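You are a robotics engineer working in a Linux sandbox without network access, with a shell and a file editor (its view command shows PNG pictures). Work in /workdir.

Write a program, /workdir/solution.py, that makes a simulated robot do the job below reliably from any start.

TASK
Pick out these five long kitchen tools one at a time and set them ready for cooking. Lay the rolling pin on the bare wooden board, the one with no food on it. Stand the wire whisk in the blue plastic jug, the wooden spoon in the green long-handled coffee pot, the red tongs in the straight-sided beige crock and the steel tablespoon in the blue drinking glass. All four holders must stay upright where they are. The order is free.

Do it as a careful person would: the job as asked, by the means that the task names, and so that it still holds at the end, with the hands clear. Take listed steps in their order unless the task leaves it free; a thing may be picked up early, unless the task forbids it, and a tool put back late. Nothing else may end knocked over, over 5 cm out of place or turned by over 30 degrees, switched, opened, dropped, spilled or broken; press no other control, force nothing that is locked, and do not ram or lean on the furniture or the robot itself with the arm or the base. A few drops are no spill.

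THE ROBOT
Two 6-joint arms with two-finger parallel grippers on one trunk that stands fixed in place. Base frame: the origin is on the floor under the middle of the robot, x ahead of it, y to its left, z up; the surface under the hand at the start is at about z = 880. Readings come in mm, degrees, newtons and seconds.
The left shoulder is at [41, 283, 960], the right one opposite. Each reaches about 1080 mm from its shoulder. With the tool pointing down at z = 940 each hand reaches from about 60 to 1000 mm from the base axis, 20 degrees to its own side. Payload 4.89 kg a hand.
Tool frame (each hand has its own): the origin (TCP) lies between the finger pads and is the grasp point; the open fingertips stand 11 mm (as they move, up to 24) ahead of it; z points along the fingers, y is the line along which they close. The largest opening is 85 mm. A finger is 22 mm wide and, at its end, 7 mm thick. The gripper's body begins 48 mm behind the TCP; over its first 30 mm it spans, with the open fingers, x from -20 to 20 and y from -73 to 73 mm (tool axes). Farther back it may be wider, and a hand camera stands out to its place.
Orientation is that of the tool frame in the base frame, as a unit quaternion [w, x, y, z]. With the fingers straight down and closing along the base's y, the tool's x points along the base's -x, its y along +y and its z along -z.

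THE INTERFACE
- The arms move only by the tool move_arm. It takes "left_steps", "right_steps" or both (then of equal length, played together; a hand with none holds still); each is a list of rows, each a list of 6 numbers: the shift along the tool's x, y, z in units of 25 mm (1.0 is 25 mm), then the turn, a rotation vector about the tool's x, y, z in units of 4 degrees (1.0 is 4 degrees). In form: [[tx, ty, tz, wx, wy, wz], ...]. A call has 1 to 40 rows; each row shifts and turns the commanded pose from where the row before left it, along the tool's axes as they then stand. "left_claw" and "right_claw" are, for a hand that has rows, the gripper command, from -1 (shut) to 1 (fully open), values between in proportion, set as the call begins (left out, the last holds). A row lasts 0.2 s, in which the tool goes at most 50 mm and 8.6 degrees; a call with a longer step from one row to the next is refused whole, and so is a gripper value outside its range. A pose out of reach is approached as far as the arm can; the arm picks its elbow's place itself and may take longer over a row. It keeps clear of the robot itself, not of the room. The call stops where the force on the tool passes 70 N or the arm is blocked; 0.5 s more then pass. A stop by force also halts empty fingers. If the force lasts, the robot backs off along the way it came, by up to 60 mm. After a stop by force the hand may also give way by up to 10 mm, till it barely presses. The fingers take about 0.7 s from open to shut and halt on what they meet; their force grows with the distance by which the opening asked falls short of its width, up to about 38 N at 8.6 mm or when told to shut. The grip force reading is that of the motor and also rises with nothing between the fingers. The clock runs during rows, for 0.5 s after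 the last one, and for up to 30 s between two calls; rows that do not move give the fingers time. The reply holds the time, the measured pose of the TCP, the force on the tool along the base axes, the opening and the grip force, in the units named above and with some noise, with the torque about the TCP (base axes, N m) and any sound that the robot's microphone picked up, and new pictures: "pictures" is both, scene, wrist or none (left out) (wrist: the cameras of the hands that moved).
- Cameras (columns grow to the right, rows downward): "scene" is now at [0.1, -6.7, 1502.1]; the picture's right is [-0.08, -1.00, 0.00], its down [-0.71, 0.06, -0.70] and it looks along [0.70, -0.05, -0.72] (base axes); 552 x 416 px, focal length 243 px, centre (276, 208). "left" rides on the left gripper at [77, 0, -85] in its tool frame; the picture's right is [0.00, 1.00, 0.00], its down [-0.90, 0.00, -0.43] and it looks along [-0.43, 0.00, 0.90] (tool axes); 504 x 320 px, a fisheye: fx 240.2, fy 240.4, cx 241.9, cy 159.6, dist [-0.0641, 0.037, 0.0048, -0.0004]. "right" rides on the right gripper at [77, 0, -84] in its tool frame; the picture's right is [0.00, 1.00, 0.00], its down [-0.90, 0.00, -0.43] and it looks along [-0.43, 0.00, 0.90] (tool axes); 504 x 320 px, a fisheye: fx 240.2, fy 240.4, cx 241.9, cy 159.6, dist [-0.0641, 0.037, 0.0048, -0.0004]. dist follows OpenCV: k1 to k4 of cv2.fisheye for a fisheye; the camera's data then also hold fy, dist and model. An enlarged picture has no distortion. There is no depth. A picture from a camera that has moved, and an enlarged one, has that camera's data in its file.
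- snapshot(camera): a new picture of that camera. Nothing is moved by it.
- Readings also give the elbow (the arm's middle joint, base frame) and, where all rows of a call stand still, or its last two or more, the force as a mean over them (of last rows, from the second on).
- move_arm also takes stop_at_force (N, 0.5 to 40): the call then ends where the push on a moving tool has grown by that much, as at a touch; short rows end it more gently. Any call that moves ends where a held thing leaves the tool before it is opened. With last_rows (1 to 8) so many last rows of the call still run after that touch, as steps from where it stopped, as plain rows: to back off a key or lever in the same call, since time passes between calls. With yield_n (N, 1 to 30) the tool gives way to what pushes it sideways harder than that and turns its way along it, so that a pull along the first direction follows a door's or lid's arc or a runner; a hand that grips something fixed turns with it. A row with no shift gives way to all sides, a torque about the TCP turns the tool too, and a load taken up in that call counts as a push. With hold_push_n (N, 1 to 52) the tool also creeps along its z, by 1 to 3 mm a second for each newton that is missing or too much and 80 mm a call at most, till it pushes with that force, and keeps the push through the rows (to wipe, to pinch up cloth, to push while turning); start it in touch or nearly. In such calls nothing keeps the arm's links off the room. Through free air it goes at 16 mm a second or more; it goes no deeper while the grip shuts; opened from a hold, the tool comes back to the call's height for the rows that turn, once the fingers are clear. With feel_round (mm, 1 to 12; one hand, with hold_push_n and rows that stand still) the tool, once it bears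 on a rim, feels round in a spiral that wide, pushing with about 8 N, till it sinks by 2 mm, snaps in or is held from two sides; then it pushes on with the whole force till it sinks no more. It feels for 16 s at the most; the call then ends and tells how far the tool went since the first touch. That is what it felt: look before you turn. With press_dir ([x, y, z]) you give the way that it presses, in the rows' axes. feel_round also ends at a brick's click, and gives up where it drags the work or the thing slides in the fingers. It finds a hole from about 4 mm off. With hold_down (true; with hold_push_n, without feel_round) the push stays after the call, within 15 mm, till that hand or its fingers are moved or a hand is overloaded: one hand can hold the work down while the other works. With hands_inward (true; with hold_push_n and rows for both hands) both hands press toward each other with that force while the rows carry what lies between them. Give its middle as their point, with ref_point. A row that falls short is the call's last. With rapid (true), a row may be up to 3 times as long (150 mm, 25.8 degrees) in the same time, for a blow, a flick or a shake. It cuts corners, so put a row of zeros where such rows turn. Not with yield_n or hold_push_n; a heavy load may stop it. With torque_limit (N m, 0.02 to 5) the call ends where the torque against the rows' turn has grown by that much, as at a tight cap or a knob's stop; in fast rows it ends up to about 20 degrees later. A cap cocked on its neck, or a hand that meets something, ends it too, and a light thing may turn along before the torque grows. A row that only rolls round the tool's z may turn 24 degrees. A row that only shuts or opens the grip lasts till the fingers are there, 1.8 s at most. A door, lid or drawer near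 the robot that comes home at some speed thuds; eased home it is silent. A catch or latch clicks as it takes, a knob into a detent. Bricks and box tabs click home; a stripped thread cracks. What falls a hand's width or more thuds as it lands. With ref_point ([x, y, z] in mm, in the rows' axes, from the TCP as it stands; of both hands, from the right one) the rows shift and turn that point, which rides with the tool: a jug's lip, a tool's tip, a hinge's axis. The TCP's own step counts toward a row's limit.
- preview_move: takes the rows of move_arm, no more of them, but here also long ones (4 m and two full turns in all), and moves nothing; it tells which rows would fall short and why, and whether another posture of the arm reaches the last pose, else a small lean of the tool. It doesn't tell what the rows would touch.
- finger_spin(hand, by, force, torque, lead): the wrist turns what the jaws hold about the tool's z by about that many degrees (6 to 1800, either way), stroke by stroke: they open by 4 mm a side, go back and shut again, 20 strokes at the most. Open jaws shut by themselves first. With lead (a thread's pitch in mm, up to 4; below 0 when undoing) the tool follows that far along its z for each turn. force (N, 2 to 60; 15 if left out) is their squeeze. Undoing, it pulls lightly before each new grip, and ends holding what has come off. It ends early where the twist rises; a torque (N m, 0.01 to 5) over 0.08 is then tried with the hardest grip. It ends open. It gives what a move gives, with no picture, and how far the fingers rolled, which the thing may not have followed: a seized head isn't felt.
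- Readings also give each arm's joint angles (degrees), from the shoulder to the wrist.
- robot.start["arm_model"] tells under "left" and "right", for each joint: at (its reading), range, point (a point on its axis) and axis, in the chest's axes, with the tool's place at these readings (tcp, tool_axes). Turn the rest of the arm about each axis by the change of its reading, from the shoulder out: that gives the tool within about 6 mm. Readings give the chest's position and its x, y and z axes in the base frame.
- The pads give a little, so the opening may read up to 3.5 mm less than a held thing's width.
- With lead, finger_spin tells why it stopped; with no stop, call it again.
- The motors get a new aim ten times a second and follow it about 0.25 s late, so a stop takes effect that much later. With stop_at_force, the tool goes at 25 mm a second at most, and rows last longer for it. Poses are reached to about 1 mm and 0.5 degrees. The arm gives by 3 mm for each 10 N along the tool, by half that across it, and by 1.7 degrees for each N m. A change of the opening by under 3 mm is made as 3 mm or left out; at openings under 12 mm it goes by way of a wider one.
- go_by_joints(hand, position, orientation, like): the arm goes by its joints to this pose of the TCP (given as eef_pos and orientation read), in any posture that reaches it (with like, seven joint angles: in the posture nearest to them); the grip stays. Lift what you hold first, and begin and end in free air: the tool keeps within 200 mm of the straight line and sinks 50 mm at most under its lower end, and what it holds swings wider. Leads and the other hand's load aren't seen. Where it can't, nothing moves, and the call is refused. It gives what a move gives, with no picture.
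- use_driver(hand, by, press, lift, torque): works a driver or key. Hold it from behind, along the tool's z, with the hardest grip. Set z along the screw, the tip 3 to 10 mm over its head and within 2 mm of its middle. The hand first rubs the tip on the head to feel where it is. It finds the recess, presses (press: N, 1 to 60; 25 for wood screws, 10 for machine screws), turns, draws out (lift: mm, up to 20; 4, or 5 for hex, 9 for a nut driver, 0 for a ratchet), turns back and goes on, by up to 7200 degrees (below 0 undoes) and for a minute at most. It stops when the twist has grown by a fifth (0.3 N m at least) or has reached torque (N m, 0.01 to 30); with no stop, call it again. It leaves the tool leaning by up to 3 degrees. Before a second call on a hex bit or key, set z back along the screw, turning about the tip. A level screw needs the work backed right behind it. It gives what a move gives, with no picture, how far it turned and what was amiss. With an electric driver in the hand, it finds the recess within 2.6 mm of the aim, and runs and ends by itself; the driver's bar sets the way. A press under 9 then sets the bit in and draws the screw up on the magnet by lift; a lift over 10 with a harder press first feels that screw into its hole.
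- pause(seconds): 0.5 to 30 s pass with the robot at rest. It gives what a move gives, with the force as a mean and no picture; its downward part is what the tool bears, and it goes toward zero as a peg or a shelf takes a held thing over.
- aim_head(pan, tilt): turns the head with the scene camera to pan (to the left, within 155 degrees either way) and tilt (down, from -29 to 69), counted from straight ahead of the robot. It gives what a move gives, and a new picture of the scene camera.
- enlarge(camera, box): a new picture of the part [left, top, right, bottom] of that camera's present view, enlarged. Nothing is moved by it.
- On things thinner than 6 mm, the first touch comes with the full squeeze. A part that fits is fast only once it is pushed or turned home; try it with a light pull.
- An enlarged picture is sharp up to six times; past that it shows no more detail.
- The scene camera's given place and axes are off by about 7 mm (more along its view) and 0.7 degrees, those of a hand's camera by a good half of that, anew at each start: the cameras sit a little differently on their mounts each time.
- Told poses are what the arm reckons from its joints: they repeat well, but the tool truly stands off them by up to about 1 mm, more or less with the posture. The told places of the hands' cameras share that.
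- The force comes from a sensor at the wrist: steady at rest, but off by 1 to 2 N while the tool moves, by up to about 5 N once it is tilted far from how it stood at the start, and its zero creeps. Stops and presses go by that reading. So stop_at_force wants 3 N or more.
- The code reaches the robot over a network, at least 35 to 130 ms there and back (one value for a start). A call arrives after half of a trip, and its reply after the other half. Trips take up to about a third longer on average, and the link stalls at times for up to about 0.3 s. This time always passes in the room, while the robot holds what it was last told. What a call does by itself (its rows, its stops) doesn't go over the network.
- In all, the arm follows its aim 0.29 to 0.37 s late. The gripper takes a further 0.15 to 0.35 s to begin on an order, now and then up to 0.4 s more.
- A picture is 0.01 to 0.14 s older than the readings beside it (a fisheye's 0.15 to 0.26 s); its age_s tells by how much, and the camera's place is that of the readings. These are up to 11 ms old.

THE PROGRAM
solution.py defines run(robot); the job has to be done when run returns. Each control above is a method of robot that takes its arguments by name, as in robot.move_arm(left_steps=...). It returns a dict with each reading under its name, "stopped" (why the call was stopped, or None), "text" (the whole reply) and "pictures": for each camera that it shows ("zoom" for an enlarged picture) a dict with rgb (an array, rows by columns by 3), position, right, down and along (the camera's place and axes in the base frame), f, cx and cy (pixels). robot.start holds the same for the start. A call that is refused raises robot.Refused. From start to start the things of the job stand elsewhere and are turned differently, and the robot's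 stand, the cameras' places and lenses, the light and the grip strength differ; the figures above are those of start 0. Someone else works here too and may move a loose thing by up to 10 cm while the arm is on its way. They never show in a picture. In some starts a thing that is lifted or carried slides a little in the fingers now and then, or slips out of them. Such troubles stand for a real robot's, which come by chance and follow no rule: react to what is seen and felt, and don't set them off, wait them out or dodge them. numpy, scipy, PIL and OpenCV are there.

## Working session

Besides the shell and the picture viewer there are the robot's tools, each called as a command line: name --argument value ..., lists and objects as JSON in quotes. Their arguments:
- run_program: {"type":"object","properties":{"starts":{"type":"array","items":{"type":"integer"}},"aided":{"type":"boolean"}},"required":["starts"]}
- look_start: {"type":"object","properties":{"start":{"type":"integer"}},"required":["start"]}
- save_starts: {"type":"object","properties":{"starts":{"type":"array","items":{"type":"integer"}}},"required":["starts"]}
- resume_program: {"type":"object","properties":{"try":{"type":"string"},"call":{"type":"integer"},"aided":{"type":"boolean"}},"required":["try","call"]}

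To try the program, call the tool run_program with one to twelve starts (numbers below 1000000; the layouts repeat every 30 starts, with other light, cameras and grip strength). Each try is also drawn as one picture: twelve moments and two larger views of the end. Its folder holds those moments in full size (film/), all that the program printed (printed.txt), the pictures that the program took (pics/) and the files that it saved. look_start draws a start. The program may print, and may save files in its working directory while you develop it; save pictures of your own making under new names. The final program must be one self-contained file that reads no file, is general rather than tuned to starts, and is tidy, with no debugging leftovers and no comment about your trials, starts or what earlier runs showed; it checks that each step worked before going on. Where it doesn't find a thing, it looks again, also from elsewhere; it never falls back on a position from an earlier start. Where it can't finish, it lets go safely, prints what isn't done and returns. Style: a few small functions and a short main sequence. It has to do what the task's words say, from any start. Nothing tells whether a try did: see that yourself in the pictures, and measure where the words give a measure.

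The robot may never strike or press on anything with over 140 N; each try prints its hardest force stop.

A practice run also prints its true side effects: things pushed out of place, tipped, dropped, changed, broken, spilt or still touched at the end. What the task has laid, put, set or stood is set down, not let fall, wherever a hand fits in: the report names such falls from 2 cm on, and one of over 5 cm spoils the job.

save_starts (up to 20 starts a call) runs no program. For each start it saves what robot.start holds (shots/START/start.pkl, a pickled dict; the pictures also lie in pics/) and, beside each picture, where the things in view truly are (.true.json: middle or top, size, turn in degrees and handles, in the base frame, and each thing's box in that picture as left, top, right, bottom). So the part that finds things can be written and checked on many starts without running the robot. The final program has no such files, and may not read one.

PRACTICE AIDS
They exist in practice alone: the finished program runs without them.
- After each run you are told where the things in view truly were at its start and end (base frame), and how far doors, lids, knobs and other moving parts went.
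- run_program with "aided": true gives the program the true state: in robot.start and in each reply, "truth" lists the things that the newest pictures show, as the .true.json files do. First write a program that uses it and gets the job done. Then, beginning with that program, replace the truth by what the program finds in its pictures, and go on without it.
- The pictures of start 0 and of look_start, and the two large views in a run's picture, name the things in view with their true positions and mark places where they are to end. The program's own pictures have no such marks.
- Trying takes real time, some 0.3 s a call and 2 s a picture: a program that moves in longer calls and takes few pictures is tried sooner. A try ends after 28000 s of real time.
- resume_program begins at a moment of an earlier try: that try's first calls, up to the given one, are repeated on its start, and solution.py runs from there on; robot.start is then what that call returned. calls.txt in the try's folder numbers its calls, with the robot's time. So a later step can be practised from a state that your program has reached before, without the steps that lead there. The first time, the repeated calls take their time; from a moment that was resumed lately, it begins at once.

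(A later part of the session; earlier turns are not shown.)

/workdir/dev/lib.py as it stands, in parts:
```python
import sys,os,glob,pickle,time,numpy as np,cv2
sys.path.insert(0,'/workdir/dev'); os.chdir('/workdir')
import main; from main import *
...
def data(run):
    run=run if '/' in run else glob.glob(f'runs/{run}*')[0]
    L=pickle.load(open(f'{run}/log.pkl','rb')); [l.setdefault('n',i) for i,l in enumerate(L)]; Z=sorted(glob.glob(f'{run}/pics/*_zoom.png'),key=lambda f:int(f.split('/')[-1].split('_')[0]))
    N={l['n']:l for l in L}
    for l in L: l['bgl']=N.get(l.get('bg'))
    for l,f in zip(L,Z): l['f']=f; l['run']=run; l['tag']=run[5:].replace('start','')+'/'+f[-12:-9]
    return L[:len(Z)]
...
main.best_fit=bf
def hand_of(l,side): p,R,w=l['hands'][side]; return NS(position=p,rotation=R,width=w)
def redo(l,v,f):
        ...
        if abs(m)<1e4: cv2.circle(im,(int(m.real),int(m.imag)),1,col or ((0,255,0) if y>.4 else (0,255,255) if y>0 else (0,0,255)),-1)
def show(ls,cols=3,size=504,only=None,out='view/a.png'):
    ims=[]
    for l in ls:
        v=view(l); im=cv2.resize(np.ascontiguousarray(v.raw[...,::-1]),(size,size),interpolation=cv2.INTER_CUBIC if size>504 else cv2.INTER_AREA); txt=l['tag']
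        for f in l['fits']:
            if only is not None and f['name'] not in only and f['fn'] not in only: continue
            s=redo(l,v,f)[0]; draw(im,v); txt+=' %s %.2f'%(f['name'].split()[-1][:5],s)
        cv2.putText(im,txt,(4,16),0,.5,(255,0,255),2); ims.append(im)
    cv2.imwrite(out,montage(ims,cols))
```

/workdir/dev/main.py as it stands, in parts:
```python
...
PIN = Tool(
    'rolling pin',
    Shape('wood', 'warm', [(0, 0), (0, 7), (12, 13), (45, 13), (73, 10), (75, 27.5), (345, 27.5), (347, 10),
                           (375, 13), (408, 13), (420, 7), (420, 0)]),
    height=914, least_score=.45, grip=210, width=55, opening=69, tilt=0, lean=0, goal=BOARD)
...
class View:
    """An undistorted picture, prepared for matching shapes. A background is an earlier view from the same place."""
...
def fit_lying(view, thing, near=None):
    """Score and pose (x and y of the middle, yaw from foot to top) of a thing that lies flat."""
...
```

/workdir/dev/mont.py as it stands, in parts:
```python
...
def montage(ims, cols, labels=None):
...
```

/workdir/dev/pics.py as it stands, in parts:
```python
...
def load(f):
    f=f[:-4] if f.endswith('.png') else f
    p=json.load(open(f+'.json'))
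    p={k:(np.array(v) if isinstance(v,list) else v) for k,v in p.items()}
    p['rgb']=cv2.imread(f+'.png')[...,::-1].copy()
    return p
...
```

run_program --starts '[1022,2014,3005,4028,5020,6014,7008,8001,9024,10015,11006,12028]'

```text
start 1022: the program ran to its end; ended at 492 s after 233 calls; force stops 0; side effects: none; picture: runs/020_start1022/film.png
truly, at the start (base frame, mm): rolling pin middle [665.0, 20.0, 915.0], turned -180.0 degrees; bread board middle [646.0, -430.0, 886.0], turned -108.0 degrees; tablespoon middle [606.0, -223.0, 883.0], turned -85.0 degrees; tumbler top [986.0, -12.0, 890.0], turned -158.0 degrees; tongs middle [704.0, -66.0, 905.0], turned 177.0 degrees; laban crock top [850.0, -230.0, 886.0], turned 90.0 degrees; whisk middle [700.0, 95.0, 911.0], turned -180.0 degrees; jug top [740.0, 320.0, 884.0], turned 90.0 degrees; wooden spoon middle [700.0, -49.0, 892.0], turned -179.0 degrees; rakweh top [529.0, 496.0, 884.0], turned 0.0 degrees; orange half middle [823.0, -375.0, 915.0], turned 90.0 degrees; yoghurt crock middle [850.0, -230.0, 933.0], turned 90.0 degrees; lemon half middle [823.0, -470.0, 911.0], turned 90.0 degrees; measuring jug middle [740.0, 345.0, 945.0], turned 90.0 degrees; orange half middle [917.0, -375.0, 915.0], turned 90.0 degrees; coffee pot middle [597.0, 496.0, 955.0], turned 0.0 degrees
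truly, at the end (base frame, mm): rolling pin middle [661.0, -425.0, 920.0], turned -108.0 degrees; bread board middle [646.0, -430.0, 886.0], turned -108.0 degrees; tablespoon middle [1008.0, 4.0, 976.0], turned 105.0 degrees; tumbler top [986.0, -12.0, 890.0], turned -158.0 degrees; tongs middle [899.0, -233.0, 1004.0], turned -20.0 degrees; laban crock top [850.0, -230.0, 886.0], turned 90.0 degrees; whisk middle [772.0, 317.0, 1007.0], turned 177.0 degrees; jug top [738.0, 320.0, 884.0], turned 90.0 degrees; wooden spoon middle [569.0, 519.0, 1005.0], turned 28.0 degrees; rakweh top [529.0, 496.0, 884.0], turned 0.0 degrees
truly, parts that move: coffee mill crank turns from 0 (shut) to 360 (open) degrees: 0 at the start, 0 to 0 on the way, 0 at the end; nutcracker crank turns from 0 (shut) to 1080 (open) degrees: 0 at the start, 0 to 0 on the way, 0 at the end; nutcracker ram slides from 0 (shut) to 31 (open) mm: 0 at the start, 0 to 0 on the way, 0 at the end; citrus press ram slides from 0 (shut) to 75 (open) mm: -0 at the start, -0 to -0 on the way, -0 at the end; dough press lever turns from 0 (shut) to 85 (open) degrees: -0 at the start, -0 to -0 on the way, -0 at the end
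rolling pin: stopped in row 5 (right hand): the held thing left the tool; the commanded pose is now the measured one
All five tools are in their places.

start 2014: the program ran to its end; ended at 422 s after 206 calls; force stops 0; side effects: none; picture: runs/020_start2014/film.png
truly, at the start (base frame, mm): rolling pin middle [565.0, -30.0, 915.0], turned -180.0 degrees; bread board middle [489.0, -469.0, 886.0], turned -104.0 degrees; tablespoon middle [534.0, -275.0, 883.0], turned 90.0 degrees; tumbler top [880.0, -9.0, 890.0], turned -76.0 degrees; tongs middle [604.0, -116.0, 905.0], turned 177.0 degrees; laban crock top [750.0, -280.0, 886.0], turned 90.0 degrees; whisk middle [600.0, 45.0, 911.0], turned -180.0 degrees; jug top [636.0, 327.0, 884.0], turned -95.0 degrees; wooden spoon middle [600.0, -99.0, 892.0], turned -179.0 degrees; rakweh top [490.0, 270.0, 884.0], turned 90.0 degrees; measuring jug middle [634.0, 303.0, 945.0], turned -95.0 degrees; coffee pot middle [490.0, 339.0, 955.0], turned 90.0 degrees; dough ball middle [770.0, 225.0, 909.0], turned 90.0 degrees; dough ball middle [770.0, 300.0, 909.0], turned 90.0 degrees; dough board middle [770.0, 300.0, 886.0], turned -90.0 degrees; round baking tray middle [600.0, -30.0, 894.0], turned 90.0 degrees
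truly, at the end (base frame, mm): rolling pin middle [489.0, -477.0, 920.0], turned 75.0 degrees; bread board middle [489.0, -469.0, 886.0], turned -104.0 degrees; tablespoon middle [907.0, -4.0, 977.0], turned 108.0 degrees; tumbler top [880.0, -9.0, 890.0], turned -76.0 degrees; tongs middle [803.0, -282.0, 1004.0], turned -16.0 degrees; laban crock top [753.0, -283.0, 886.0], turned 91.0 degrees; whisk middle [668.0, 328.0, 1008.0], turned 179.0 degrees; jug top [635.0, 327.0, 884.0], turned -95.0 degrees; wooden spoon middle [536.0, 272.0, 1006.0], turned 1.0 degrees; rakweh top [490.0, 270.0, 884.0], turned 90.0 degrees
truly, parts that move: coffee mill crank turns from 0 (shut) to 360 (open) degrees: 0 at the start, 0 to 0 on the way, 0 at the end; nutcracker crank turns from 0 (shut) to 1080 (open) degrees: 0 at the start, 0 to 0 on the way, 0 at the end; dough press lever turns from 0 (shut) to 85 (open) degrees: -0 at the start, -0 to -0 on the way, -0 at the end; nutcracker ram slides from 0 (shut) to 31 (open) mm: 0 at the start, 0 to 0 on the way, 0 at the end; citrus press ram slides from 0 (shut) to 75 (open) mm: -0 at the start, -0 to -0 on the way, -0 at the end
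All five tools are in their places.

start 3005: the program ran to its end; ended at 544 s after 285 calls; force stops 0; side effects: none; picture: runs/020_start3005/film.png
truly, at the start (base frame, mm): rolling pin middle [615.0, 20.0, 915.0], turned -180.0 degrees; bread board middle [587.0, -527.0, 886.0], turned -81.0 degrees; tablespoon middle [532.0, -274.0, 883.0], turned -65.0 degrees; tumbler top [937.0, 38.0, 890.0], turned 86.0 degrees; tongs middle [654.0, -66.0, 904.0], turned 177.0 degrees; laban crock top [800.0, -230.0, 886.0], turned 90.0 degrees; whisk middle [639.0, 92.0, 911.0], turned 180.0 degrees; jug top [690.0, 320.0, 884.0], turned 90.0 degrees; wooden spoon middle [650.0, -49.0, 892.0], turned -179.0 degrees; rakweh top [492.0, 518.0, 884.0], turned 3.0 degrees; orange half middle [773.0, -375.0, 915.0], turned 90.0 degrees; yoghurt crock middle [800.0, -230.0, 933.0], turned 90.0 degrees; lemon half middle [773.0, -470.0, 911.0], turned 90.0 degrees; measuring jug middle [690.0, 345.0, 945.0], turned 90.0 degrees; orange half middle [867.0, -375.0, 915.0], turned 90.0 degrees; fruit board middle [820.0, -470.0, 888.0], turned -90.0 degrees
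truly, at the end (base frame, mm): rolling pin middle [586.0, -536.0, 920.0], turned 99.0 degrees; bread board middle [587.0, -527.0, 886.0], turned -81.0 degrees; tablespoon middle [963.0, 44.0, 976.0], turned 116.0 degrees; tumbler top [937.0, 38.0, 890.0], turned 86.0 degrees; tongs middle [850.0, -228.0, 1004.0], turned -15.0 degrees; laban crock top [800.0, -230.0, 886.0], turned 90.0 degrees; whisk middle [723.0, 318.0, 1007.0], turned 177.0 degrees; jug top [689.0, 320.0, 884.0], turned 91.0 degrees; wooden spoon middle [529.0, 547.0, 1004.0], turned 35.0 degrees; rakweh top [492.0, 518.0, 884.0], turned 2.0 degrees; coffee pot middle [560.0, 521.0, 955.0], turned 2.0 degrees
truly, parts that move: coffee mill crank turns from 0 (shut) to 360 (open) degrees: 0 at the start, 0 to 0 on the way, 0 at the end; nutcracker crank turns from 0 (shut) to 1080 (open) degrees: 0 at the start, 0 to 0 on the way, 0 at the end; nutcracker ram slides from 0 (shut) to 31 (open) mm: 0 at the start, 0 to 0 on the way, 0 at the end; dough press lever turns from 0 (shut) to 85 (open) degrees: -0 at the start, -0 to -0 on the way, -0 at the end; citrus press ram slides from 0 (shut) to 75 (open) mm: -0 at the start, -0 to -0 on the way, -0 at the end
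rolling pin: the rolling pin does not lie still
rolling pin: the rolling pin does not lie still
rolling pin: the rolling pin does not lie still
All five tools are in their places.

start 4028: the program ran to its end; ended at 425 s after 208 calls; force stops 0; side effects: none; picture: runs/020_start4028/film.png
truly, at the start (base frame, mm): rolling pin middle [665.0, 20.0, 915.0], turned -180.0 degrees; bread board middle [646.0, -541.0, 886.0], turned 86.0 degrees; tablespoon middle [574.0, -308.0, 883.0], turned -119.0 degrees; tumbler top [986.0, 8.0, 890.0], turned 16.0 degrees; tongs middle [704.0, -66.0, 905.0], turned 177.0 degrees; laban crock top [850.0, -230.0, 886.0], turned 90.0 degrees; whisk middle [700.0, 95.0, 911.0], turned -180.0 degrees; jug top [740.0, 320.0, 884.0], turned 90.0 degrees; wooden spoon middle [700.0, -49.0, 892.0], turned -179.0 degrees; rakweh top [590.0, 320.0, 884.0], turned 90.0 degrees; coffee pot middle [590.0, 389.0, 955.0], turned 90.0 degrees; measuring jug middle [740.0, 345.0, 945.0], turned 90.0 degrees; round baking tray middle [700.0, 20.0, 894.0], turned 90.0 degrees; orange half middle [823.0, -375.0, 915.0], turned 90.0 degrees; yoghurt crock middle [850.0, -230.0, 933.0], turned 90.0 degrees; lemon half middle [823.0, -470.0, 911.0], turned 90.0 degrees
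truly, at the end (base frame, mm): rolling pin middle [641.0, -556.0, 920.0], turned 86.0 degrees; bread board middle [646.0, -541.0, 886.0], turned 86.0 degrees; tablespoon middle [1012.0, 16.0, 977.0], turned 102.0 degrees; tumbler top [986.0, 8.0, 890.0], turned 16.0 degrees; tongs middle [899.0, -236.0, 1004.0], turned -14.0 degrees; laban crock top [850.0, -230.0, 886.0], turned 90.0 degrees; whisk middle [774.0, 319.0, 1008.0], turned 177.0 degrees; jug top [740.0, 320.0, 884.0], turned 90.0 degrees; wooden spoon middle [636.0, 321.0, 1006.0], turned 3.0 degrees; rakweh top [590.0, 320.0, 884.0], turned 90.0 degrees
truly, parts that move: coffee mill crank turns from 0 (shut) to 360 (open) degrees: 0 at the start, 0 to 0 on the way, 0 at the end; nutcracker crank turns from 0 (shut) to 1080 (open) degrees: 0 at the start, 0 to 0 on the way, 0 at the end; nutcracker ram slides from 0 (shut) to 31 (open) mm: 0 at the start, 0 to 0 on the way, 0 at the end; citrus press ram slides from 0 (shut) to 75 (open) mm: -0 at the start, -0 to -0 on the way, -0 at the end; dough press lever turns from 0 (shut) to 85 (open) degrees: -0 at the start, -0 to -0 on the way, -0 at the end
All five tools are in their places.

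start 5020: the program ran to its end; ended at 444 s after 208 calls; force stops 0; side effects: none; picture: runs/020_start5020/film.png
truly, at the start (base frame, mm): rolling pin middle [615.0, 70.0, 915.0], turned 180.0 degrees; bread board middle [580.0, -300.0, 886.0], turned 180.0 degrees; tablespoon middle [584.0, -175.0, 883.0], turned 90.0 degrees; tumbler top [928.0, 58.0, 890.0], turned -171.0 degrees; tongs middle [654.0, -16.0, 904.0], turned 177.0 degrees; laban crock top [800.0, -180.0, 886.0], turned 90.0 degrees; whisk middle [665.0, 163.0, 911.0], turned 7.0 degrees; jug top [690.0, 370.0, 884.0], turned 90.0 degrees; wooden spoon middle [650.0, 1.0, 892.0], turned -179.0 degrees; rakweh top [540.0, 370.0, 884.0], turned 90.0 degrees; coffee pot middle [540.0, 439.0, 955.0], turned 90.0 degrees; measuring jug middle [690.0, 395.0, 945.0], turned 90.0 degrees; yoghurt crock middle [800.0, -180.0, 933.0], turned 90.0 degrees; round baking tray middle [650.0, 70.0, 894.0], turned 90.0 degrees; orange half middle [773.0, -325.0, 915.0], turned 90.0 degrees; dough ball middle [820.0, 325.0, 909.0], turned 90.0 degrees
truly, at the end (base frame, mm): rolling pin middle [592.0, -300.0, 920.0], turned -168.0 degrees; bread board middle [580.0, -300.0, 886.0], turned 180.0 degrees; tablespoon middle [952.0, 69.0, 975.0], turned 102.0 degrees; tumbler top [928.0, 58.0, 890.0], turned -171.0 degrees; tongs middle [850.0, -174.0, 1004.0], turned -8.0 degrees; laban crock top [800.0, -180.0, 886.0], turned 90.0 degrees; whisk middle [724.0, 370.0, 1008.0], turned -174.0 degrees; jug top [689.0, 370.0, 884.0], turned 90.0 degrees; wooden spoon middle [585.0, 384.0, 1004.0], turned 17.0 degrees; rakweh top [540.0, 370.0, 884.0], turned 90.0 degrees
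truly, parts that move: coffee mill crank turns from 0 (shut) to 360 (open) degrees: 0 at the start, 0 to 0 on the way, 0 at the end; nutcracker crank turns from 0 (shut) to 1080 (open) degrees: 0 at the start, 0 to 0 on the way, 0 at the end; nutcracker ram slides from 0 (shut) to 31 (open) mm: 0 at the start, 0 to 0 on the way, 0 at the end; citrus press ram slides from 0 (shut) to 75 (open) mm: -0 at the start, -0 to -0 on the way, -0 at the end; dough press lever turns from 0 (shut) to 85 (open) degrees: -0 at the start, -0 to -0 on the way, -0 at the end
All five tools are in their places.

start 6014: the program ran to its end; ended at 439 s after 212 calls; force stops 0; side effects: none; picture: runs/020_start6014/film.png
truly, at the start (base frame, mm): rolling pin middle [615.0, 20.0, 915.0], turned 180.0 degrees; bread board middle [608.0, -544.0, 886.0], turned 89.0 degrees; tablespoon middle [524.0, -281.0, 883.0], turned -22.0 degrees; tumbler top [910.0, -2.0, 890.0], turned -140.0 degrees; tongs middle [654.0, -66.0, 905.0], turned 177.0 degrees; laban crock top [800.0, -230.0, 886.0], turned 90.0 degrees; whisk middle [650.0, 95.0, 911.0], turned 180.0 degrees; jug top [690.0, 320.0, 884.0], turned 90.0 degrees; wooden spoon middle [650.0, -49.0, 892.0], turned -179.0 degrees; rakweh top [540.0, 320.0, 884.0], turned 90.0 degrees; coffee pot middle [540.0, 389.0, 955.0], turned 90.0 degrees; measuring jug middle [690.0, 345.0, 945.0], turned 90.0 degrees; round baking tray middle [650.0, 20.0, 894.0], turned 90.0 degrees; dough ball middle [820.0, 275.0, 909.0], turned 90.0 degrees; dough ball middle [820.0, 350.0, 909.0], turned 90.0 degrees; dough board middle [820.0, 350.0, 886.0], turned -90.0 degrees
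truly, at the end (base frame, mm): rolling pin middle [603.0, -562.0, 920.0], turned 88.0 degrees; bread board middle [608.0, -544.0, 886.0], turned 89.0 degrees; tablespoon middle [928.0, 4.0, 969.0], turned 103.0 degrees; tumbler top [910.0, -2.0, 890.0], turned -140.0 degrees; tongs middle [849.0, -233.0, 1004.0], turned -20.0 degrees; laban crock top [800.0, -230.0, 886.0], turned 90.0 degrees; whisk middle [722.0, 321.0, 1008.0], turned -175.0 degrees; jug top [688.0, 320.0, 884.0], turned 89.0 degrees; wooden spoon middle [586.0, 321.0, 1006.0], turned 5.0 degrees; rakweh top [540.0, 320.0, 884.0], turned 90.0 degrees
truly, parts that move: coffee mill crank turns from 0 (shut) to 360 (open) degrees: 0 at the start, 0 to 0 on the way, 0 at the end; nutcracker crank turns from 0 (shut) to 1080 (open) degrees: 0 at the start, 0 to 0 on the way, 0 at the end; nutcracker ram slides from 0 (shut) to 31 (open) mm: 0 at the start, 0 to 0 on the way, 0 at the end; citrus press ram slides from 0 (shut) to 75 (open) mm: -0 at the start, -0 to -0 on the way, -0 at the end; dough press lever turns from 0 (shut) to 85 (open) degrees: -0 at the start, -0 to -0 on the way, -0 at the end
All five tools are in their places.

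start 7008: the program ran to its end; ended at 466 s after 214 calls; force stops 0; side effects: none; picture: runs/020_start7008/film.png
truly, at the start (base frame, mm): rolling pin middle [565.0, 70.0, 915.0], turned 180.0 degrees; bread board middle [536.0, -480.0, 886.0], turned 108.0 degrees; tablespoon middle [573.0, -218.0, 883.0], turned -65.0 degrees; tumbler top [855.0, 19.0, 890.0], turned -91.0 degrees; tongs middle [604.0, -16.0, 905.0], turned 177.0 degrees; laban crock top [750.0, -180.0, 886.0], turned 90.0 degrees; whisk middle [600.0, 145.0, 911.0], turned 180.0 degrees; jug top [630.0, 411.0, 884.0], turned -83.0 degrees; wooden spoon middle [600.0, 1.0, 892.0], turned -179.0 degrees; rakweh top [460.0, 502.0, 884.0], turned 95.0 degrees; measuring jug middle [633.0, 387.0, 945.0], turned -83.0 degrees; yoghurt crock middle [750.0, -180.0, 933.0], turned 90.0 degrees; coffee pot middle [454.0, 570.0, 955.0], turned 95.0 degrees; round baking tray middle [600.0, 70.0, 894.0], turned 90.0 degrees; orange half middle [723.0, -325.0, 915.0], turned 90.0 degrees; dough ball middle [770.0, 325.0, 909.0], turned 90.0 degrees
truly, at the end (base frame, mm): rolling pin middle [542.0, -495.0, 920.0], turned 108.0 degrees; bread board middle [536.0, -480.0, 886.0], turned 108.0 degrees; tablespoon middle [873.0, 27.0, 969.0], turned 104.0 degrees; tumbler top [855.0, 19.0, 890.0], turned -91.0 degrees; tongs middle [799.0, -168.0, 1005.0], turned -9.0 degrees; laban crock top [750.0, -180.0, 886.0], turned 90.0 degrees; whisk middle [663.0, 413.0, 1007.0], turned -177.0 degrees; jug top [629.0, 411.0, 884.0], turned -83.0 degrees; wooden spoon middle [501.0, 525.0, 1005.0], turned 33.0 degrees; rakweh top [460.0, 502.0, 884.0], turned 95.0 degrees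; coffee pot middle [453.0, 570.0, 955.0], turned 95.0 degrees
truly, parts that move: nutcracker crank turns from 0 (shut) to 1080 (open) degrees: 0 at the start, 0 to 0 on the way, 0 at the end; coffee mill crank turns from 0 (shut) to 360 (open) degrees: 0 at the start, 0 to 0 on the way, 0 at the end; nutcracker ram slides from 0 (shut) to 31 (open) mm: 0 at the start, 0 to 0 on the way, 0 at the end; citrus press ram slides from 0 (shut) to 75 (open) mm: -0 at the start, -0 to -0 on the way, -0 at the end; dough press lever turns from 0 (shut) to 85 (open) degrees: -0 at the start, -0 to -0 on the way, -0 at the end
All five tools are in their places.

start 8001: the program ran to its end; ended at 440 s after 212 calls; force stops 0; side effects: none; picture: runs/020_start8001/film.png
truly, at the start (base frame, mm): rolling pin middle [615.0, 20.0, 915.0], turned 180.0 degrees; bread board middle [547.0, -476.0, 886.0], turned -67.0 degrees; tablespoon middle [517.0, -261.0, 883.0], turned -93.0 degrees; tumbler top [943.0, 41.0, 890.0], turned 93.0 degrees; tongs middle [654.0, -66.0, 905.0], turned 177.0 degrees; laban crock top [800.0, -230.0, 886.0], turned 90.0 degrees; whisk middle [650.0, 95.0, 911.0], turned 180.0 degrees; jug top [690.0, 320.0, 884.0], turned 90.0 degrees; wooden spoon middle [650.0, -49.0, 892.0], turned -179.0 degrees; rakweh top [540.0, 320.0, 884.0], turned 90.0 degrees; coffee pot middle [540.0, 389.0, 955.0], turned 90.0 degrees; measuring jug middle [690.0, 345.0, 945.0], turned 90.0 degrees; round baking tray middle [650.0, 20.0, 894.0], turned 90.0 degrees; dough ball middle [820.0, 275.0, 909.0], turned 90.0 degrees; yoghurt crock middle [800.0, -230.0, 933.0], turned 90.0 degrees; dough ball middle [820.0, 350.0, 909.0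], turned 90.0 degrees
truly, at the end (base frame, mm): rolling pin middle [551.0, -493.0, 920.0], turned 113.0 degrees; bread board middle [547.0, -476.0, 886.0], turned -67.0 degrees; tablespoon middle [962.0, 47.0, 969.0], turned 117.0 degrees; tumbler top [943.0, 41.0, 890.0], turned 93.0 degrees; tongs middle [850.0, -229.0, 1007.0], turned -23.0 degrees; laban crock top [800.0, -230.0, 886.0], turned 90.0 degrees; whisk middle [725.0, 317.0, 1007.0], turned 176.0 degrees; jug top [690.0, 320.0, 884.0], turned 90.0 degrees; wooden spoon middle [586.0, 323.0, 1005.0], turned 8.0 degrees; rakweh top [540.0, 320.0, 884.0], turned 90.0 degrees
truly, parts that move: coffee mill crank turns from 0 (shut) to 360 (open) degrees: 0 at the start, 0 to 0 on the way, 0 at the end; nutcracker crank turns from 0 (shut) to 1080 (open) degrees: 0 at the start, 0 to 0 on the way, 0 at the end; dough press lever turns from 0 (shut) to 85 (open) degrees: -0 at the start, -0 to -0 on the way, -0 at the end; nutcracker ram slides from 0 (shut) to 31 (open) mm: 0 at the start, 0 to 0 on the way, 0 at the end; citrus press ram slides from 0 (shut) to 75 (open) mm: -0 at the start, -0 to -0 on the way, -0 at the end
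All five tools are in their places.

start 9024: the program ran to its end; ended at 443 s after 206 calls; force stops 0; side effects: none; picture: runs/020_start9024/film.png
truly, at the start (base frame, mm): rolling pin middle [615.0, -30.0, 915.0], turned 180.0 degrees; bread board middle [614.0, -512.0, 886.0], turned 95.0 degrees; tablespoon middle [473.0, -347.0, 883.0], turned 165.0 degrees; tumbler top [913.0, -58.0, 890.0], turned -113.0 degrees; tongs middle [654.0, -116.0, 905.0], turned 177.0 degrees; laban crock top [800.0, -280.0, 886.0], turned 90.0 degrees; whisk middle [650.0, 45.0, 911.0], turned 180.0 degrees; jug top [664.0, 258.0, 884.0], turned 91.0 degrees; wooden spoon middle [650.0, -99.0, 892.0], turned -179.0 degrees; rakweh top [540.0, 270.0, 884.0], turned 90.0 degrees; coffee pot middle [540.0, 339.0, 955.0], turned 90.0 degrees; measuring jug middle [664.0, 283.0, 945.0], turned 91.0 degrees; yoghurt crock middle [800.0, -280.0, 933.0], turned 90.0 degrees; round baking tray middle [650.0, -30.0, 894.0], turned 90.0 degrees; orange half middle [773.0, -425.0, 915.0], turned 90.0 degrees
truly, at the end (base frame, mm): rolling pin middle [613.0, -530.0, 920.0], turned 94.0 degrees; bread board middle [614.0, -512.0, 886.0], turned 95.0 degrees; tablespoon middle [939.0, -53.0, 976.0], turned 106.0 degrees; tumbler top [913.0, -58.0, 890.0], turned -113.0 degrees; tongs middle [849.0, -287.0, 1005.0], turned -27.0 degrees; laban crock top [800.0, -279.0, 886.0], turned 89.0 degrees; whisk middle [699.0, 260.0, 1007.0], turned -176.0 degrees; jug top [665.0, 258.0, 884.0], turned 91.0 degrees; wooden spoon middle [586.0, 266.0, 1005.0], turned 0.0 degrees; rakweh top [540.0, 270.0, 884.0], turned 90.0 degrees
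truly, parts that move: coffee mill crank turns from 0 (shut) to 360 (open) degrees: 0 at the start, 0 to 0 on the way, 0 at the end; nutcracker crank turns from 0 (shut) to 1080 (open) degrees: 0 at the start, 0 to 0 on the way, 0 at the end; nutcracker ram slides from 0 (shut) to 31 (open) mm: 0 at the start, 0 to 0 on the way, 0 at the end; citrus press ram slides from 0 (shut) to 75 (open) mm: -0 at the start, -0 to -0 on the way, -0 at the end; dough press lever turns from 0 (shut) to 85 (open) degrees: -0 at the start, -0 to -0 on the way, -0 at the end
All five tools are in their places.

start 10015: the program ran to its end; ended at 429 s after 208 calls; force stops 0; side effects: none; picture: runs/020_start10015/film.png
truly, at the start (base frame, mm): rolling pin middle [615.0, 20.0, 915.0], turned 180.0 degrees; bread board middle [525.0, -440.0, 886.0], turned -79.0 degrees; tablespoon middle [584.0, -225.0, 883.0], turned 90.0 degrees; tumbler top [910.0, 65.0, 890.0], turned 2.0 degrees; tongs middle [654.0, -66.0, 905.0], turned 177.0 degrees; laban crock top [800.0, -230.0, 886.0], turned 90.0 degrees; whisk middle [650.0, 95.0, 911.0], turned 180.0 degrees; jug top [687.0, 434.0, 884.0], turned -90.0 degrees; wooden spoon middle [650.0, -49.0, 892.0], turned -179.0 degrees; rakweh top [540.0, 320.0, 884.0], turned 90.0 degrees; coffee pot middle [540.0, 389.0, 955.0], turned 90.0 degrees; measuring jug middle [687.0, 409.0, 945.0], turned -90.0 degrees; dough ball middle [820.0, 275.0, 909.0], turned 90.0 degrees; dough ball middle [820.0, 350.0, 909.0], turned 90.0 degrees; dough board middle [820.0, 350.0, 886.0], turned -90.0 degrees; dough ball middle [820.0, 425.0, 909.0], turned 90.0 degrees
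truly, at the end (base frame, mm): rolling pin middle [530.0, -451.0, 920.0], turned 102.0 degrees; bread board middle [525.0, -440.0, 886.0], turned -79.0 degrees; tablespoon middle [934.0, 75.0, 976.0], turned 115.0 degrees; tumbler top [910.0, 65.0, 890.0], turned 3.0 degrees; tongs middle [850.0, -224.0, 1004.0], turned -12.0 degrees; laban crock top [800.0, -230.0, 886.0], turned 90.0 degrees; whisk middle [720.0, 445.0, 1007.0], turned -171.0 degrees; jug top [686.0, 434.0, 884.0], turned -90.0 degrees; wooden spoon middle [586.0, 329.0, 1005.0], turned 7.0 degrees; rakweh top [540.0, 320.0, 884.0], turned 90.0 degrees
truly, parts that move: coffee mill crank turns from 0 (shut) to 360 (open) degrees: 0 at the start, 0 to 0 on the way, 0 at the end; nutcracker crank turns from 0 (shut) to 1080 (open) degrees: 0 at the start, 0 to 0 on the way, 0 at the end; dough press lever turns from 0 (shut) to 85 (open) degrees: -0 at the start, -0 to -0 on the way, -0 at the end; dough press ram slides from 0 (shut) to 86 (open) mm: -0 at the start, -0 to -0 on the way, -0 at the end; citrus press ram slides from 0 (shut) to 75 (open) mm: -0 at the start, -0 to -0 on the way, -0 at the end
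All five tools are in their places.

start 11006: the program ran to its end; ended at 617 s after 296 calls; force stops 1, the hardest at 70 N; side effects: none; picture: runs/020_start11006/film.png
truly, at the start (base frame, mm): rolling pin middle [565.0, -30.0, 915.0], turned 180.0 degrees; bread board middle [529.0, -618.0, 886.0], turned 78.0 degrees; tablespoon middle [534.0, -275.0, 883.0], turned 90.0 degrees; tumbler top [894.0, -7.0, 890.0], turned -159.0 degrees; tongs middle [604.0, -116.0, 905.0], turned 177.0 degrees; laban crock top [750.0, -280.0, 886.0], turned 90.0 degrees; whisk middle [600.0, 45.0, 911.0], turned 180.0 degrees; jug top [640.0, 270.0, 884.0], turned 90.0 degrees; wooden spoon middle [600.0, -99.0, 892.0], turned -179.0 degrees; rakweh top [490.0, 270.0, 884.0], turned 90.0 degrees; coffee pot middle [490.0, 339.0, 955.0], turned 90.0 degrees; measuring jug middle [640.0, 295.0, 945.0], turned 90.0 degrees; yoghurt crock middle [750.0, -280.0, 933.0], turned 90.0 degrees; orange half middle [723.0, -425.0, 915.0], turned 90.0 degrees; lemon half middle [723.0, -520.0, 911.0], turned 90.0 degrees; orange half middle [817.0, -425.0, 915.0], turned 90.0 degrees
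truly, at the end (base frame, mm): rolling pin middle [529.0, -616.0, 920.0], turned 78.0 degrees; bread board middle [529.0, -618.0, 886.0], turned 78.0 degrees; tablespoon middle [624.0, -253.0, 883.0], turned 111.0 degrees; tumbler top [894.0, -7.0, 890.0], turned -159.0 degrees; tongs middle [783.0, -292.0, 1032.0], turned -38.0 degrees; laban crock top [752.0, -282.0, 886.0], turned 89.0 degrees; whisk middle [673.0, 271.0, 1007.0], turned -179.0 degrees; jug top [639.0, 270.0, 884.0], turned 90.0 degrees; wooden spoon middle [536.0, 271.0, 1006.0], turned 0.0 degrees; rakweh top [490.0, 270.0, 884.0], turned 90.0 degrees
truly, parts that move: citrus press ram slides from 0 (shut) to 75 (open) mm: -0 at the start, -0 to -0 on the way, -0 at the end; nutcracker crank turns from 0 (shut) to 1080 (open) degrees: 0 at the start, 0 to 0 on the way, 0 at the end; top table linen drawer slides from 0 (shut) to 580 (open) mm: 0 at the start, 0 to 0 on the way, 0 at the end; dough press lever turns from 0 (shut) to 85 (open) degrees: -0 at the start, -0 to -0 on the way, -0 at the end
tablespoon: stopped in row 3 (right hand): the held thing left the tool; the commanded pose is now the measured one
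tablespoon: stopped in row 6 (right hand): the force on the tool passed its limit at 70 N (the readings are from after the stop); the commanded pose is now the measured one
tablespoon: something is in the way
tablespoon: something is in the way
tablespoon: something is in the way
tablespoon: something is in the way
Not done: the tablespoon is not seen at the blue glass.

start 12028: the program ran to its end; ended at 433 s after 208 calls; force stops 0; side effects: none; picture: runs/020_start12028/film.png
truly, at the start (base frame, mm): rolling pin middle [665.0, 70.0, 915.0], turned 180.0 degrees; bread board middle [619.0, -372.0, 886.0], turned -122.0 degrees; tablespoon middle [634.0, -175.0, 883.0], turned 90.0 degrees; tumbler top [952.0, 55.0, 890.0], turned -175.0 degrees; tongs middle [704.0, -16.0, 905.0], turned 177.0 degrees; laban crock top [850.0, -180.0, 886.0], turned 90.0 degrees; whisk middle [700.0, 145.0, 911.0], turned 180.0 degrees; jug top [740.0, 370.0, 884.0], turned 90.0 degrees; wooden spoon middle [700.0, 1.0, 892.0], turned -179.0 degrees; rakweh top [590.0, 370.0, 884.0], turned 90.0 degrees; coffee pot middle [590.0, 439.0, 955.0], turned 90.0 degrees; measuring jug middle [740.0, 395.0, 945.0], turned 90.0 degrees; round baking tray middle [700.0, 70.0, 894.0], turned 90.0 degrees; yoghurt crock middle [850.0, -180.0, 933.0], turned 90.0 degrees; orange half middle [823.0, -325.0, 915.0], turned 90.0 degrees
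truly, at the end (base frame, mm): rolling pin middle [622.0, -367.0, 920.0], turned -122.0 degrees; bread board middle [619.0, -372.0, 886.0], turned -122.0 degrees; tablespoon middle [977.0, 66.0, 977.0], turned 110.0 degrees; tumbler top [952.0, 55.0, 890.0], turned -175.0 degrees; tongs middle [900.0, -176.0, 1004.0], turned -13.0 degrees; laban crock top [850.0, -180.0, 886.0], turned 90.0 degrees; whisk middle [775.0, 367.0, 1008.0], turned -175.0 degrees; jug top [740.0, 369.0, 884.0], turned 90.0 degrees; wooden spoon middle [636.0, 378.0, 1005.0], turned 10.0 degrees; rakweh top [590.0, 370.0, 884.0], turned 90.0 degrees
truly, parts that move: coffee mill crank turns from 0 (shut) to 360 (open) degrees: 0 at the start, 0 to 0 on the way, 0 at the end; nutcracker crank turns from 0 (shut) to 1080 (open) degrees: 0 at the start, 0 to 0 on the way, 0 at the end; nutcracker ram slides from 0 (shut) to 31 (open) mm: 0 at the start, 0 to 0 on the way, 0 at the end; citrus press ram slides from 0 (shut) to 75 (open) mm: -0 at the start, -0 to -0 on the way, -0 at the end; dough press lever turns from 0 (shut) to 85 (open) degrees: -0 at the start, -0 to -0 on the way, -0 at the end
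All five tools are in their places.
```

```bash
cd /workdir; cat runs/020_start11006/printed.txt; sed -n 1,110p runs/020_start11006/calls.txt | tr '\n' ';'; ls runs/020_start11006/pics | head -60; ls runs/020_start11006/film
```

```text
tablespoon: stopped in row 3 (right hand): the held thing left the tool; the commanded pose is now the measured one
tablespoon: stopped in row 6 (right hand): the force on the tool passed its limit at 70 N (the readings are from after the stop); the commanded pose is now the measured one
tablespoon: something is in the way
tablespoon: something is in the way
tablespoon: something is in the way
tablespoon: something is in the way
Not done: the tablespoon is not seen at the blue glass.
1 1.3 s move_arm;2 4.1 s move_arm;3 5.5 s move_arm;4 8.0 s move_arm;5 8.1 s enlarge;6 8.4 s enlarge;7 11.3 s move_arm;8 11.4 s enlarge;9 14.3 s move_arm;10 14.4 s enlarge;11 17.2 s move_arm;12 17.3 s enlarge;13 20.2 s move_arm;14 20.3 s enlarge;15 27.6 s move_arm;16 29.8 s move_arm;17 29.9 s enlarge;18 31.9 s move_arm;19 34.4 s move_arm;20 37.2 s move_arm;21 38.6 s move_arm;22 40.5 s move_arm;23 42.7 s move_arm;24 44.9 s move_arm;25 46.1 s move_arm;26 47.5 s move_arm;27 48.9 s move_arm;28 50.4 s move_arm;29 52.4 s move_arm;30 54.5 s move_arm;31 56.3 s move_arm;32 58.3 s move_arm;33 59.6 s move_arm;34 62.0 s move_arm;35 65.2 s move_arm;36 65.3 s enlarge;37 68.1 s move_arm;38 68.2 s enlarge;39 71.5 s move_arm;40 71.6 s enlarge;41 74.4 s move_arm;42 74.5 s enlarge;43 81.5 s move_arm;44 83.7 s move_arm;45 83.8 s enlarge;46 85.6 s move_arm;47 87.0 s move_arm;48 88.5 s move_arm;49 90.5 s move_arm;50 92.7 s move_arm;51 94.5 s move_arm;52 96.2 s move_arm;53 97.6 s move_arm;54 100.5 s move_arm;55 103.1 s move_arm;56 103.2 s enlarge;57 106.0 s move_arm;58 106.2 s enlarge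;59 108.8 s move_arm;60 108.9 s enlarge;61 111.7 s move_arm;62 111.8 s enlarge;63 119.0 s move_arm;64 121.2 s move_arm;65 121.3 s enlarge;66 124.1 s move_arm;67 125.2 s move_arm;68 126.5 s move_arm;69 128.1 s move_arm;70 135.2 s move_arm;71 137.4 s move_arm;72 139.2 s move_arm;73 140.9 s move_arm;74 142.3 s move_arm;75 145.2 s move_arm;76 148.2 s move_arm;77 148.3 s enlarge;78 151.1 s move_arm;79 151.2 s enlarge;80 154.1 s move_arm;81 154.2 s enlarge;82 157.0 s move_arm;83 157.1 s enlarge;84 164.4 s move_arm;85 166.6 s move_arm;86 166.7 s enlarge;87 169.3 s move_arm;88 170.3 s move_arm;89 171.7 s move_arm;90 173.1 s move_arm;91 175.0 s move_arm;92 177.2 s move_arm;93 179.0 s move_arm;94 180.7 s move_arm;95 182.1 s move_arm;96 185.1 s move_arm;97 188.2 s move_arm;98 188.3 s enlarge;99 191.2 s move_arm;100 191.3 s enlarge;101 194.5 s move_arm;102 194.6 s enlarge;103 197.5 s move_arm;104 197.6 s enlarge;105 205.2 s move_arm;106 207.4 s move_arm;107 207.5 s enlarge;108 209.4 s move_arm;109 210.5 s move_arm;110 211.9 s move_arm;000_left.json
000_left.png
000_right.json
000_right.png
000_scene.json
000_scene.png
006_zoom.json
006_zoom.png
007_zoom.json
007_zoom.png
010_zoom.json
010_zoom.png
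012_zoom.json
012_zoom.png
015_zoom.json
015_zoom.png
017_zoom.json
017_zoom.png
021_zoom.json
021_zoom.png
046_zoom.json
046_zoom.png
048_zoom.json
048_zoom.png
051_zoom.json
051_zoom.png
053_zoom.json
053_zoom.png
057_zoom.json
057_zoom.png
071_zoom.json
071_zoom.png
074_zoom.json
074_zoom.png
076_zoom.json
076_zoom.png
079_zoom.json
079_zoom.png
083_zoom.json
083_zoom.png
098_zoom.json
098_zoom.png
100_zoom.json
100_zoom.png
103_zoom.json
103_zoom.png
105_zoom.json
105_zoom.png
109_zoom.json
109_zoom.png
123_zoom.json
123_zoom.png
125_zoom.json
125_zoom.png
127_zoom.json
127_zoom.png
130_zoom.json
130_zoom.png
133_zoom.json
133_zoom.png
00_0s.png
01_28s.png
02_58s.png
03_87s.png
04_112s.png
05_145s.png
06_197s.png
07_249s.png
08_309s.png
09_386s.png
10_512s.png
11_617s.png
```

View /workdir/runs/020_start11006/film.png

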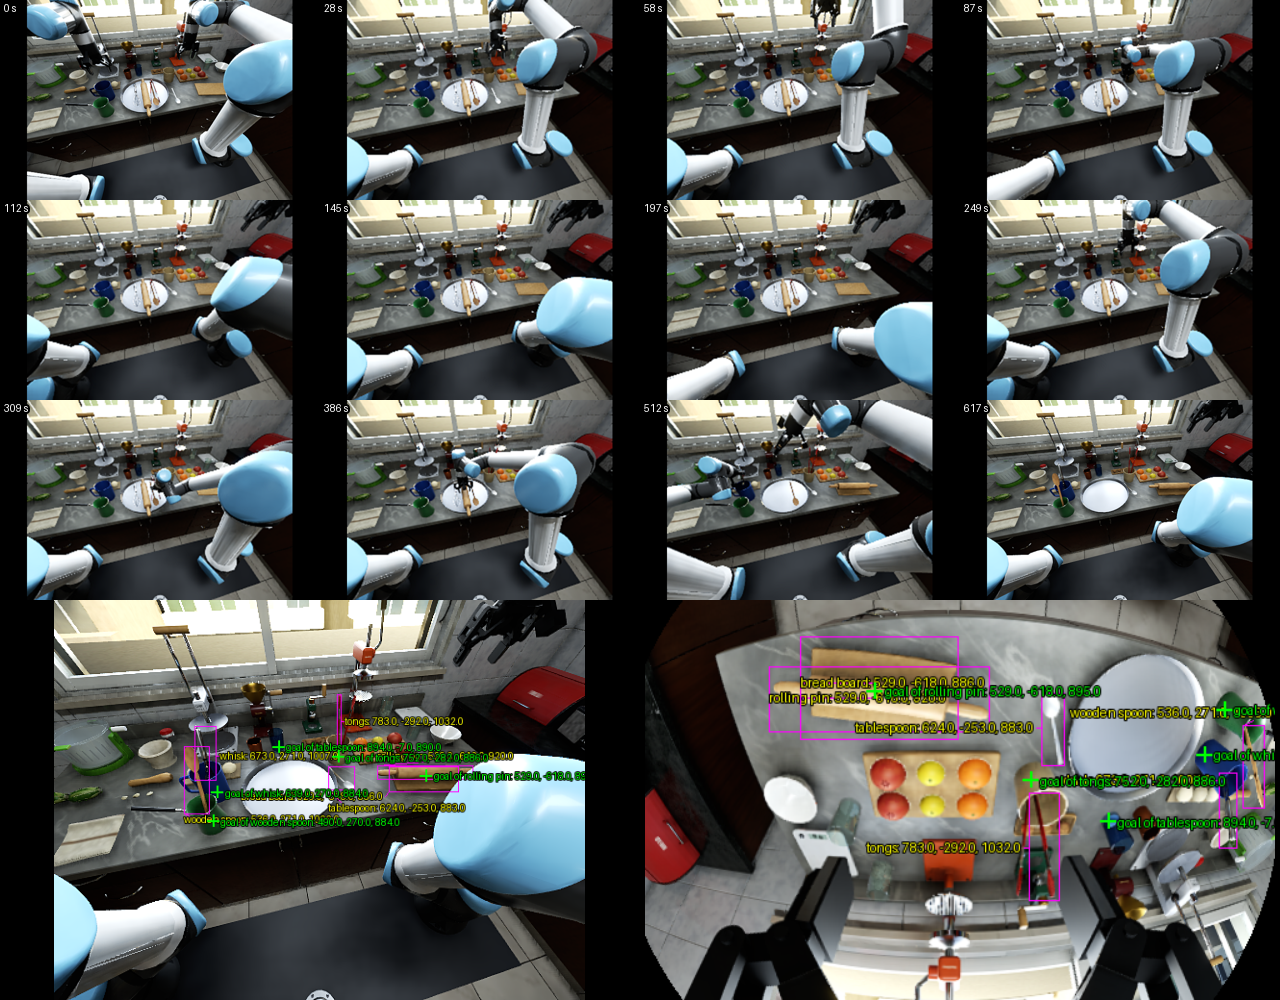

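```bash
cd /workdir; export OMP_NUM_THREADS=1; cat > /tmp/c.py <<'EOF'
import sys; sys.path.insert(0,'/workdir/dev')
from lib import *
def zooms(run):
    calls=[int(l.split()[0]) for l in open(run+'/calls.txt') if l.strip().endswith('enlarge')]
    Z=sorted(glob.glob(f'{run}/pics/*_zoom.png'),key=lambda f:int(f.split('/')[-1].split('_')[0]))
    return dict(zip(calls,Z))
Z=zooms('runs/020_start11006'); print(list(Z))
ks=[17,45,65]+[k for k in Z if 160<k<200][-3:]
ims=[]
for k in ks:
    im=cv2.resize(cv2.imread(Z[k]),(504,504)); cv2.putText(im,f'call {k}',(4,16),0,.6,(255,0,255),2); ims.append(im)
cv2.imwrite('view/a.png',montage(ims,3))
Z=zooms('runs/020_start3005'); print(list(Z))
for k,f in Z.items():
    if 85<k<200:
        p=load(f)
        if p['position'][2]<1300:
            v=View(p,np.zeros(3)); s,q=fit_lying(v,PIN,np.array([615,20.])); print(k,np.round(p['position']),round(s,2),None if q is None else q.round(1))
EOF
python3 /tmp/c.py; grep -l "tablespoon: " runs/*/printed.txt | while read f; do echo $f; grep "tablespoon: " $f | cut -c1-120; done
```

```text
[5, 6, 8, 10, 12, 14, 17, 36, 38, 40, 42, 45, 56, 58, 60, 62, 65, 77, 79, 81, 83, 86, 98, 100, 102, 104, 107, 119, 121, 123, 125, 128, 140, 142, 144, 146, 149, 161, 165, 167, 171, 176, 182, 184, 186, 188, 191, 201, 203, 210, 216, 218, 220, 222, 225, 227, 239, 243, 247, 252, 258, 260, 262, 264, 267, 279, 283, 287, 292]
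[5, 6, 8, 10, 12, 14, 17, 29, 33, 35, 39, 44, 50, 52, 54, 56, 59, 71, 75, 77, 81, 86, 92, 94, 96, 98, 101, 103, 105, 107, 109, 111, 117, 119, 121, 123, 126, 128, 130, 132, 134, 136, 142, 144, 146, 148, 151, 153, 155, 157, 159, 161, 167, 169, 171, 173, 176, 178, 188, 190, 197, 203, 205, 207, 209, 212, 214, 226, 230, 232, 236, 241, 247, 249, 251, 253, 256, 268, 272, 276, 281]
101 [ 574.   23. 1160.] 0.79 [606.2  22.9 179.9]
103 [ 559.   21. 1159.] 0.71 [604.6  23.3 180. ]
105 [ 569.   21. 1160.] 0.78 [605.8  22.8 179.9]
107 [ 558.   23. 1160.] 0.7 [603.2  22.7 179.6]
109 [ 568.   21. 1159.] 0.78 [ 6.058e+02  2.290e+01 -1.000e-01]
111 [ 560.   21. 1160.] 0.72 [604.2  23.1 179.9]
126 [ 573.   23. 1160.] 0.79 [605.   23.3 179.7]
128 [ 558.   22. 1159.] 0.72 [604.4  23.1 179.9]
130 [ 568.   22. 1160.] 0.78 [605.6  23.1 179.8]
132 [ 558.   20. 1159.] 0.73 [ 6.056e+02  2.300e+01 -2.000e-01]
134 [ 570.   21. 1160.] 0.77 [604.9  23.1 179.8]
136 [ 556.   23. 1160.] 0.72 [604.3  23.1 179.9]
151 [ 575.   24. 1159.] 0.8 [614.6  23.    0. ]
153 [ 567.   21. 1160.] 0.74 [603.3  23.1 179.7]
155 [ 560.   20. 1159.] 0.71 [ 6.05e+02  2.29e+01 -1.00e-01]
157 [ 567.   21. 1159.] 0.78 [ 6.056e+02  2.290e+01 -1.000e-01]
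159 [ 559.   22. 1160.] 0.72 [ 6.048e+02  2.320e+01 -1.000e-01]
161 [ 567.   20. 1159.] 0.78 [ 6.054e+02  2.280e+01 -3.000e-01]
176 [ 574.   22. 1160.] 0.8 [605.5  22.6 179.8]
178 [ 559.   21. 1160.] 0.73 [604.7  22.8 179.8]
runs/006_start0/printed.txt
  tablespoon: t=142.4 w=54.8 F=0.0 ft=[ 0.5 -0.2  0. ] j=[-45. -24.   0.  88.  63.  90. -44.] c_hand=[-631.  578.  309.]
runs/015_start42/printed.txt
tablespoon: the tablespoon does not lie still
tablespoon: something is in the way
tablespoon: the tablespoon does not lie still
tablespoon: the tablespoon does not lie still
tablespoon: something is in the way
runs/020_start11006/printed.txt
tablespoon: stopped in row 3 (right hand): the held thing left the tool; the commanded pose is now the measured one
tablespoon: stopped in row 6 (right hand): the force on the tool passed its limit at 70 N (the readings are from after t
tablespoon: something is in the way
tablespoon: something is in the way
tablespoon: something is in the way
tablespoon: something is in the way
```

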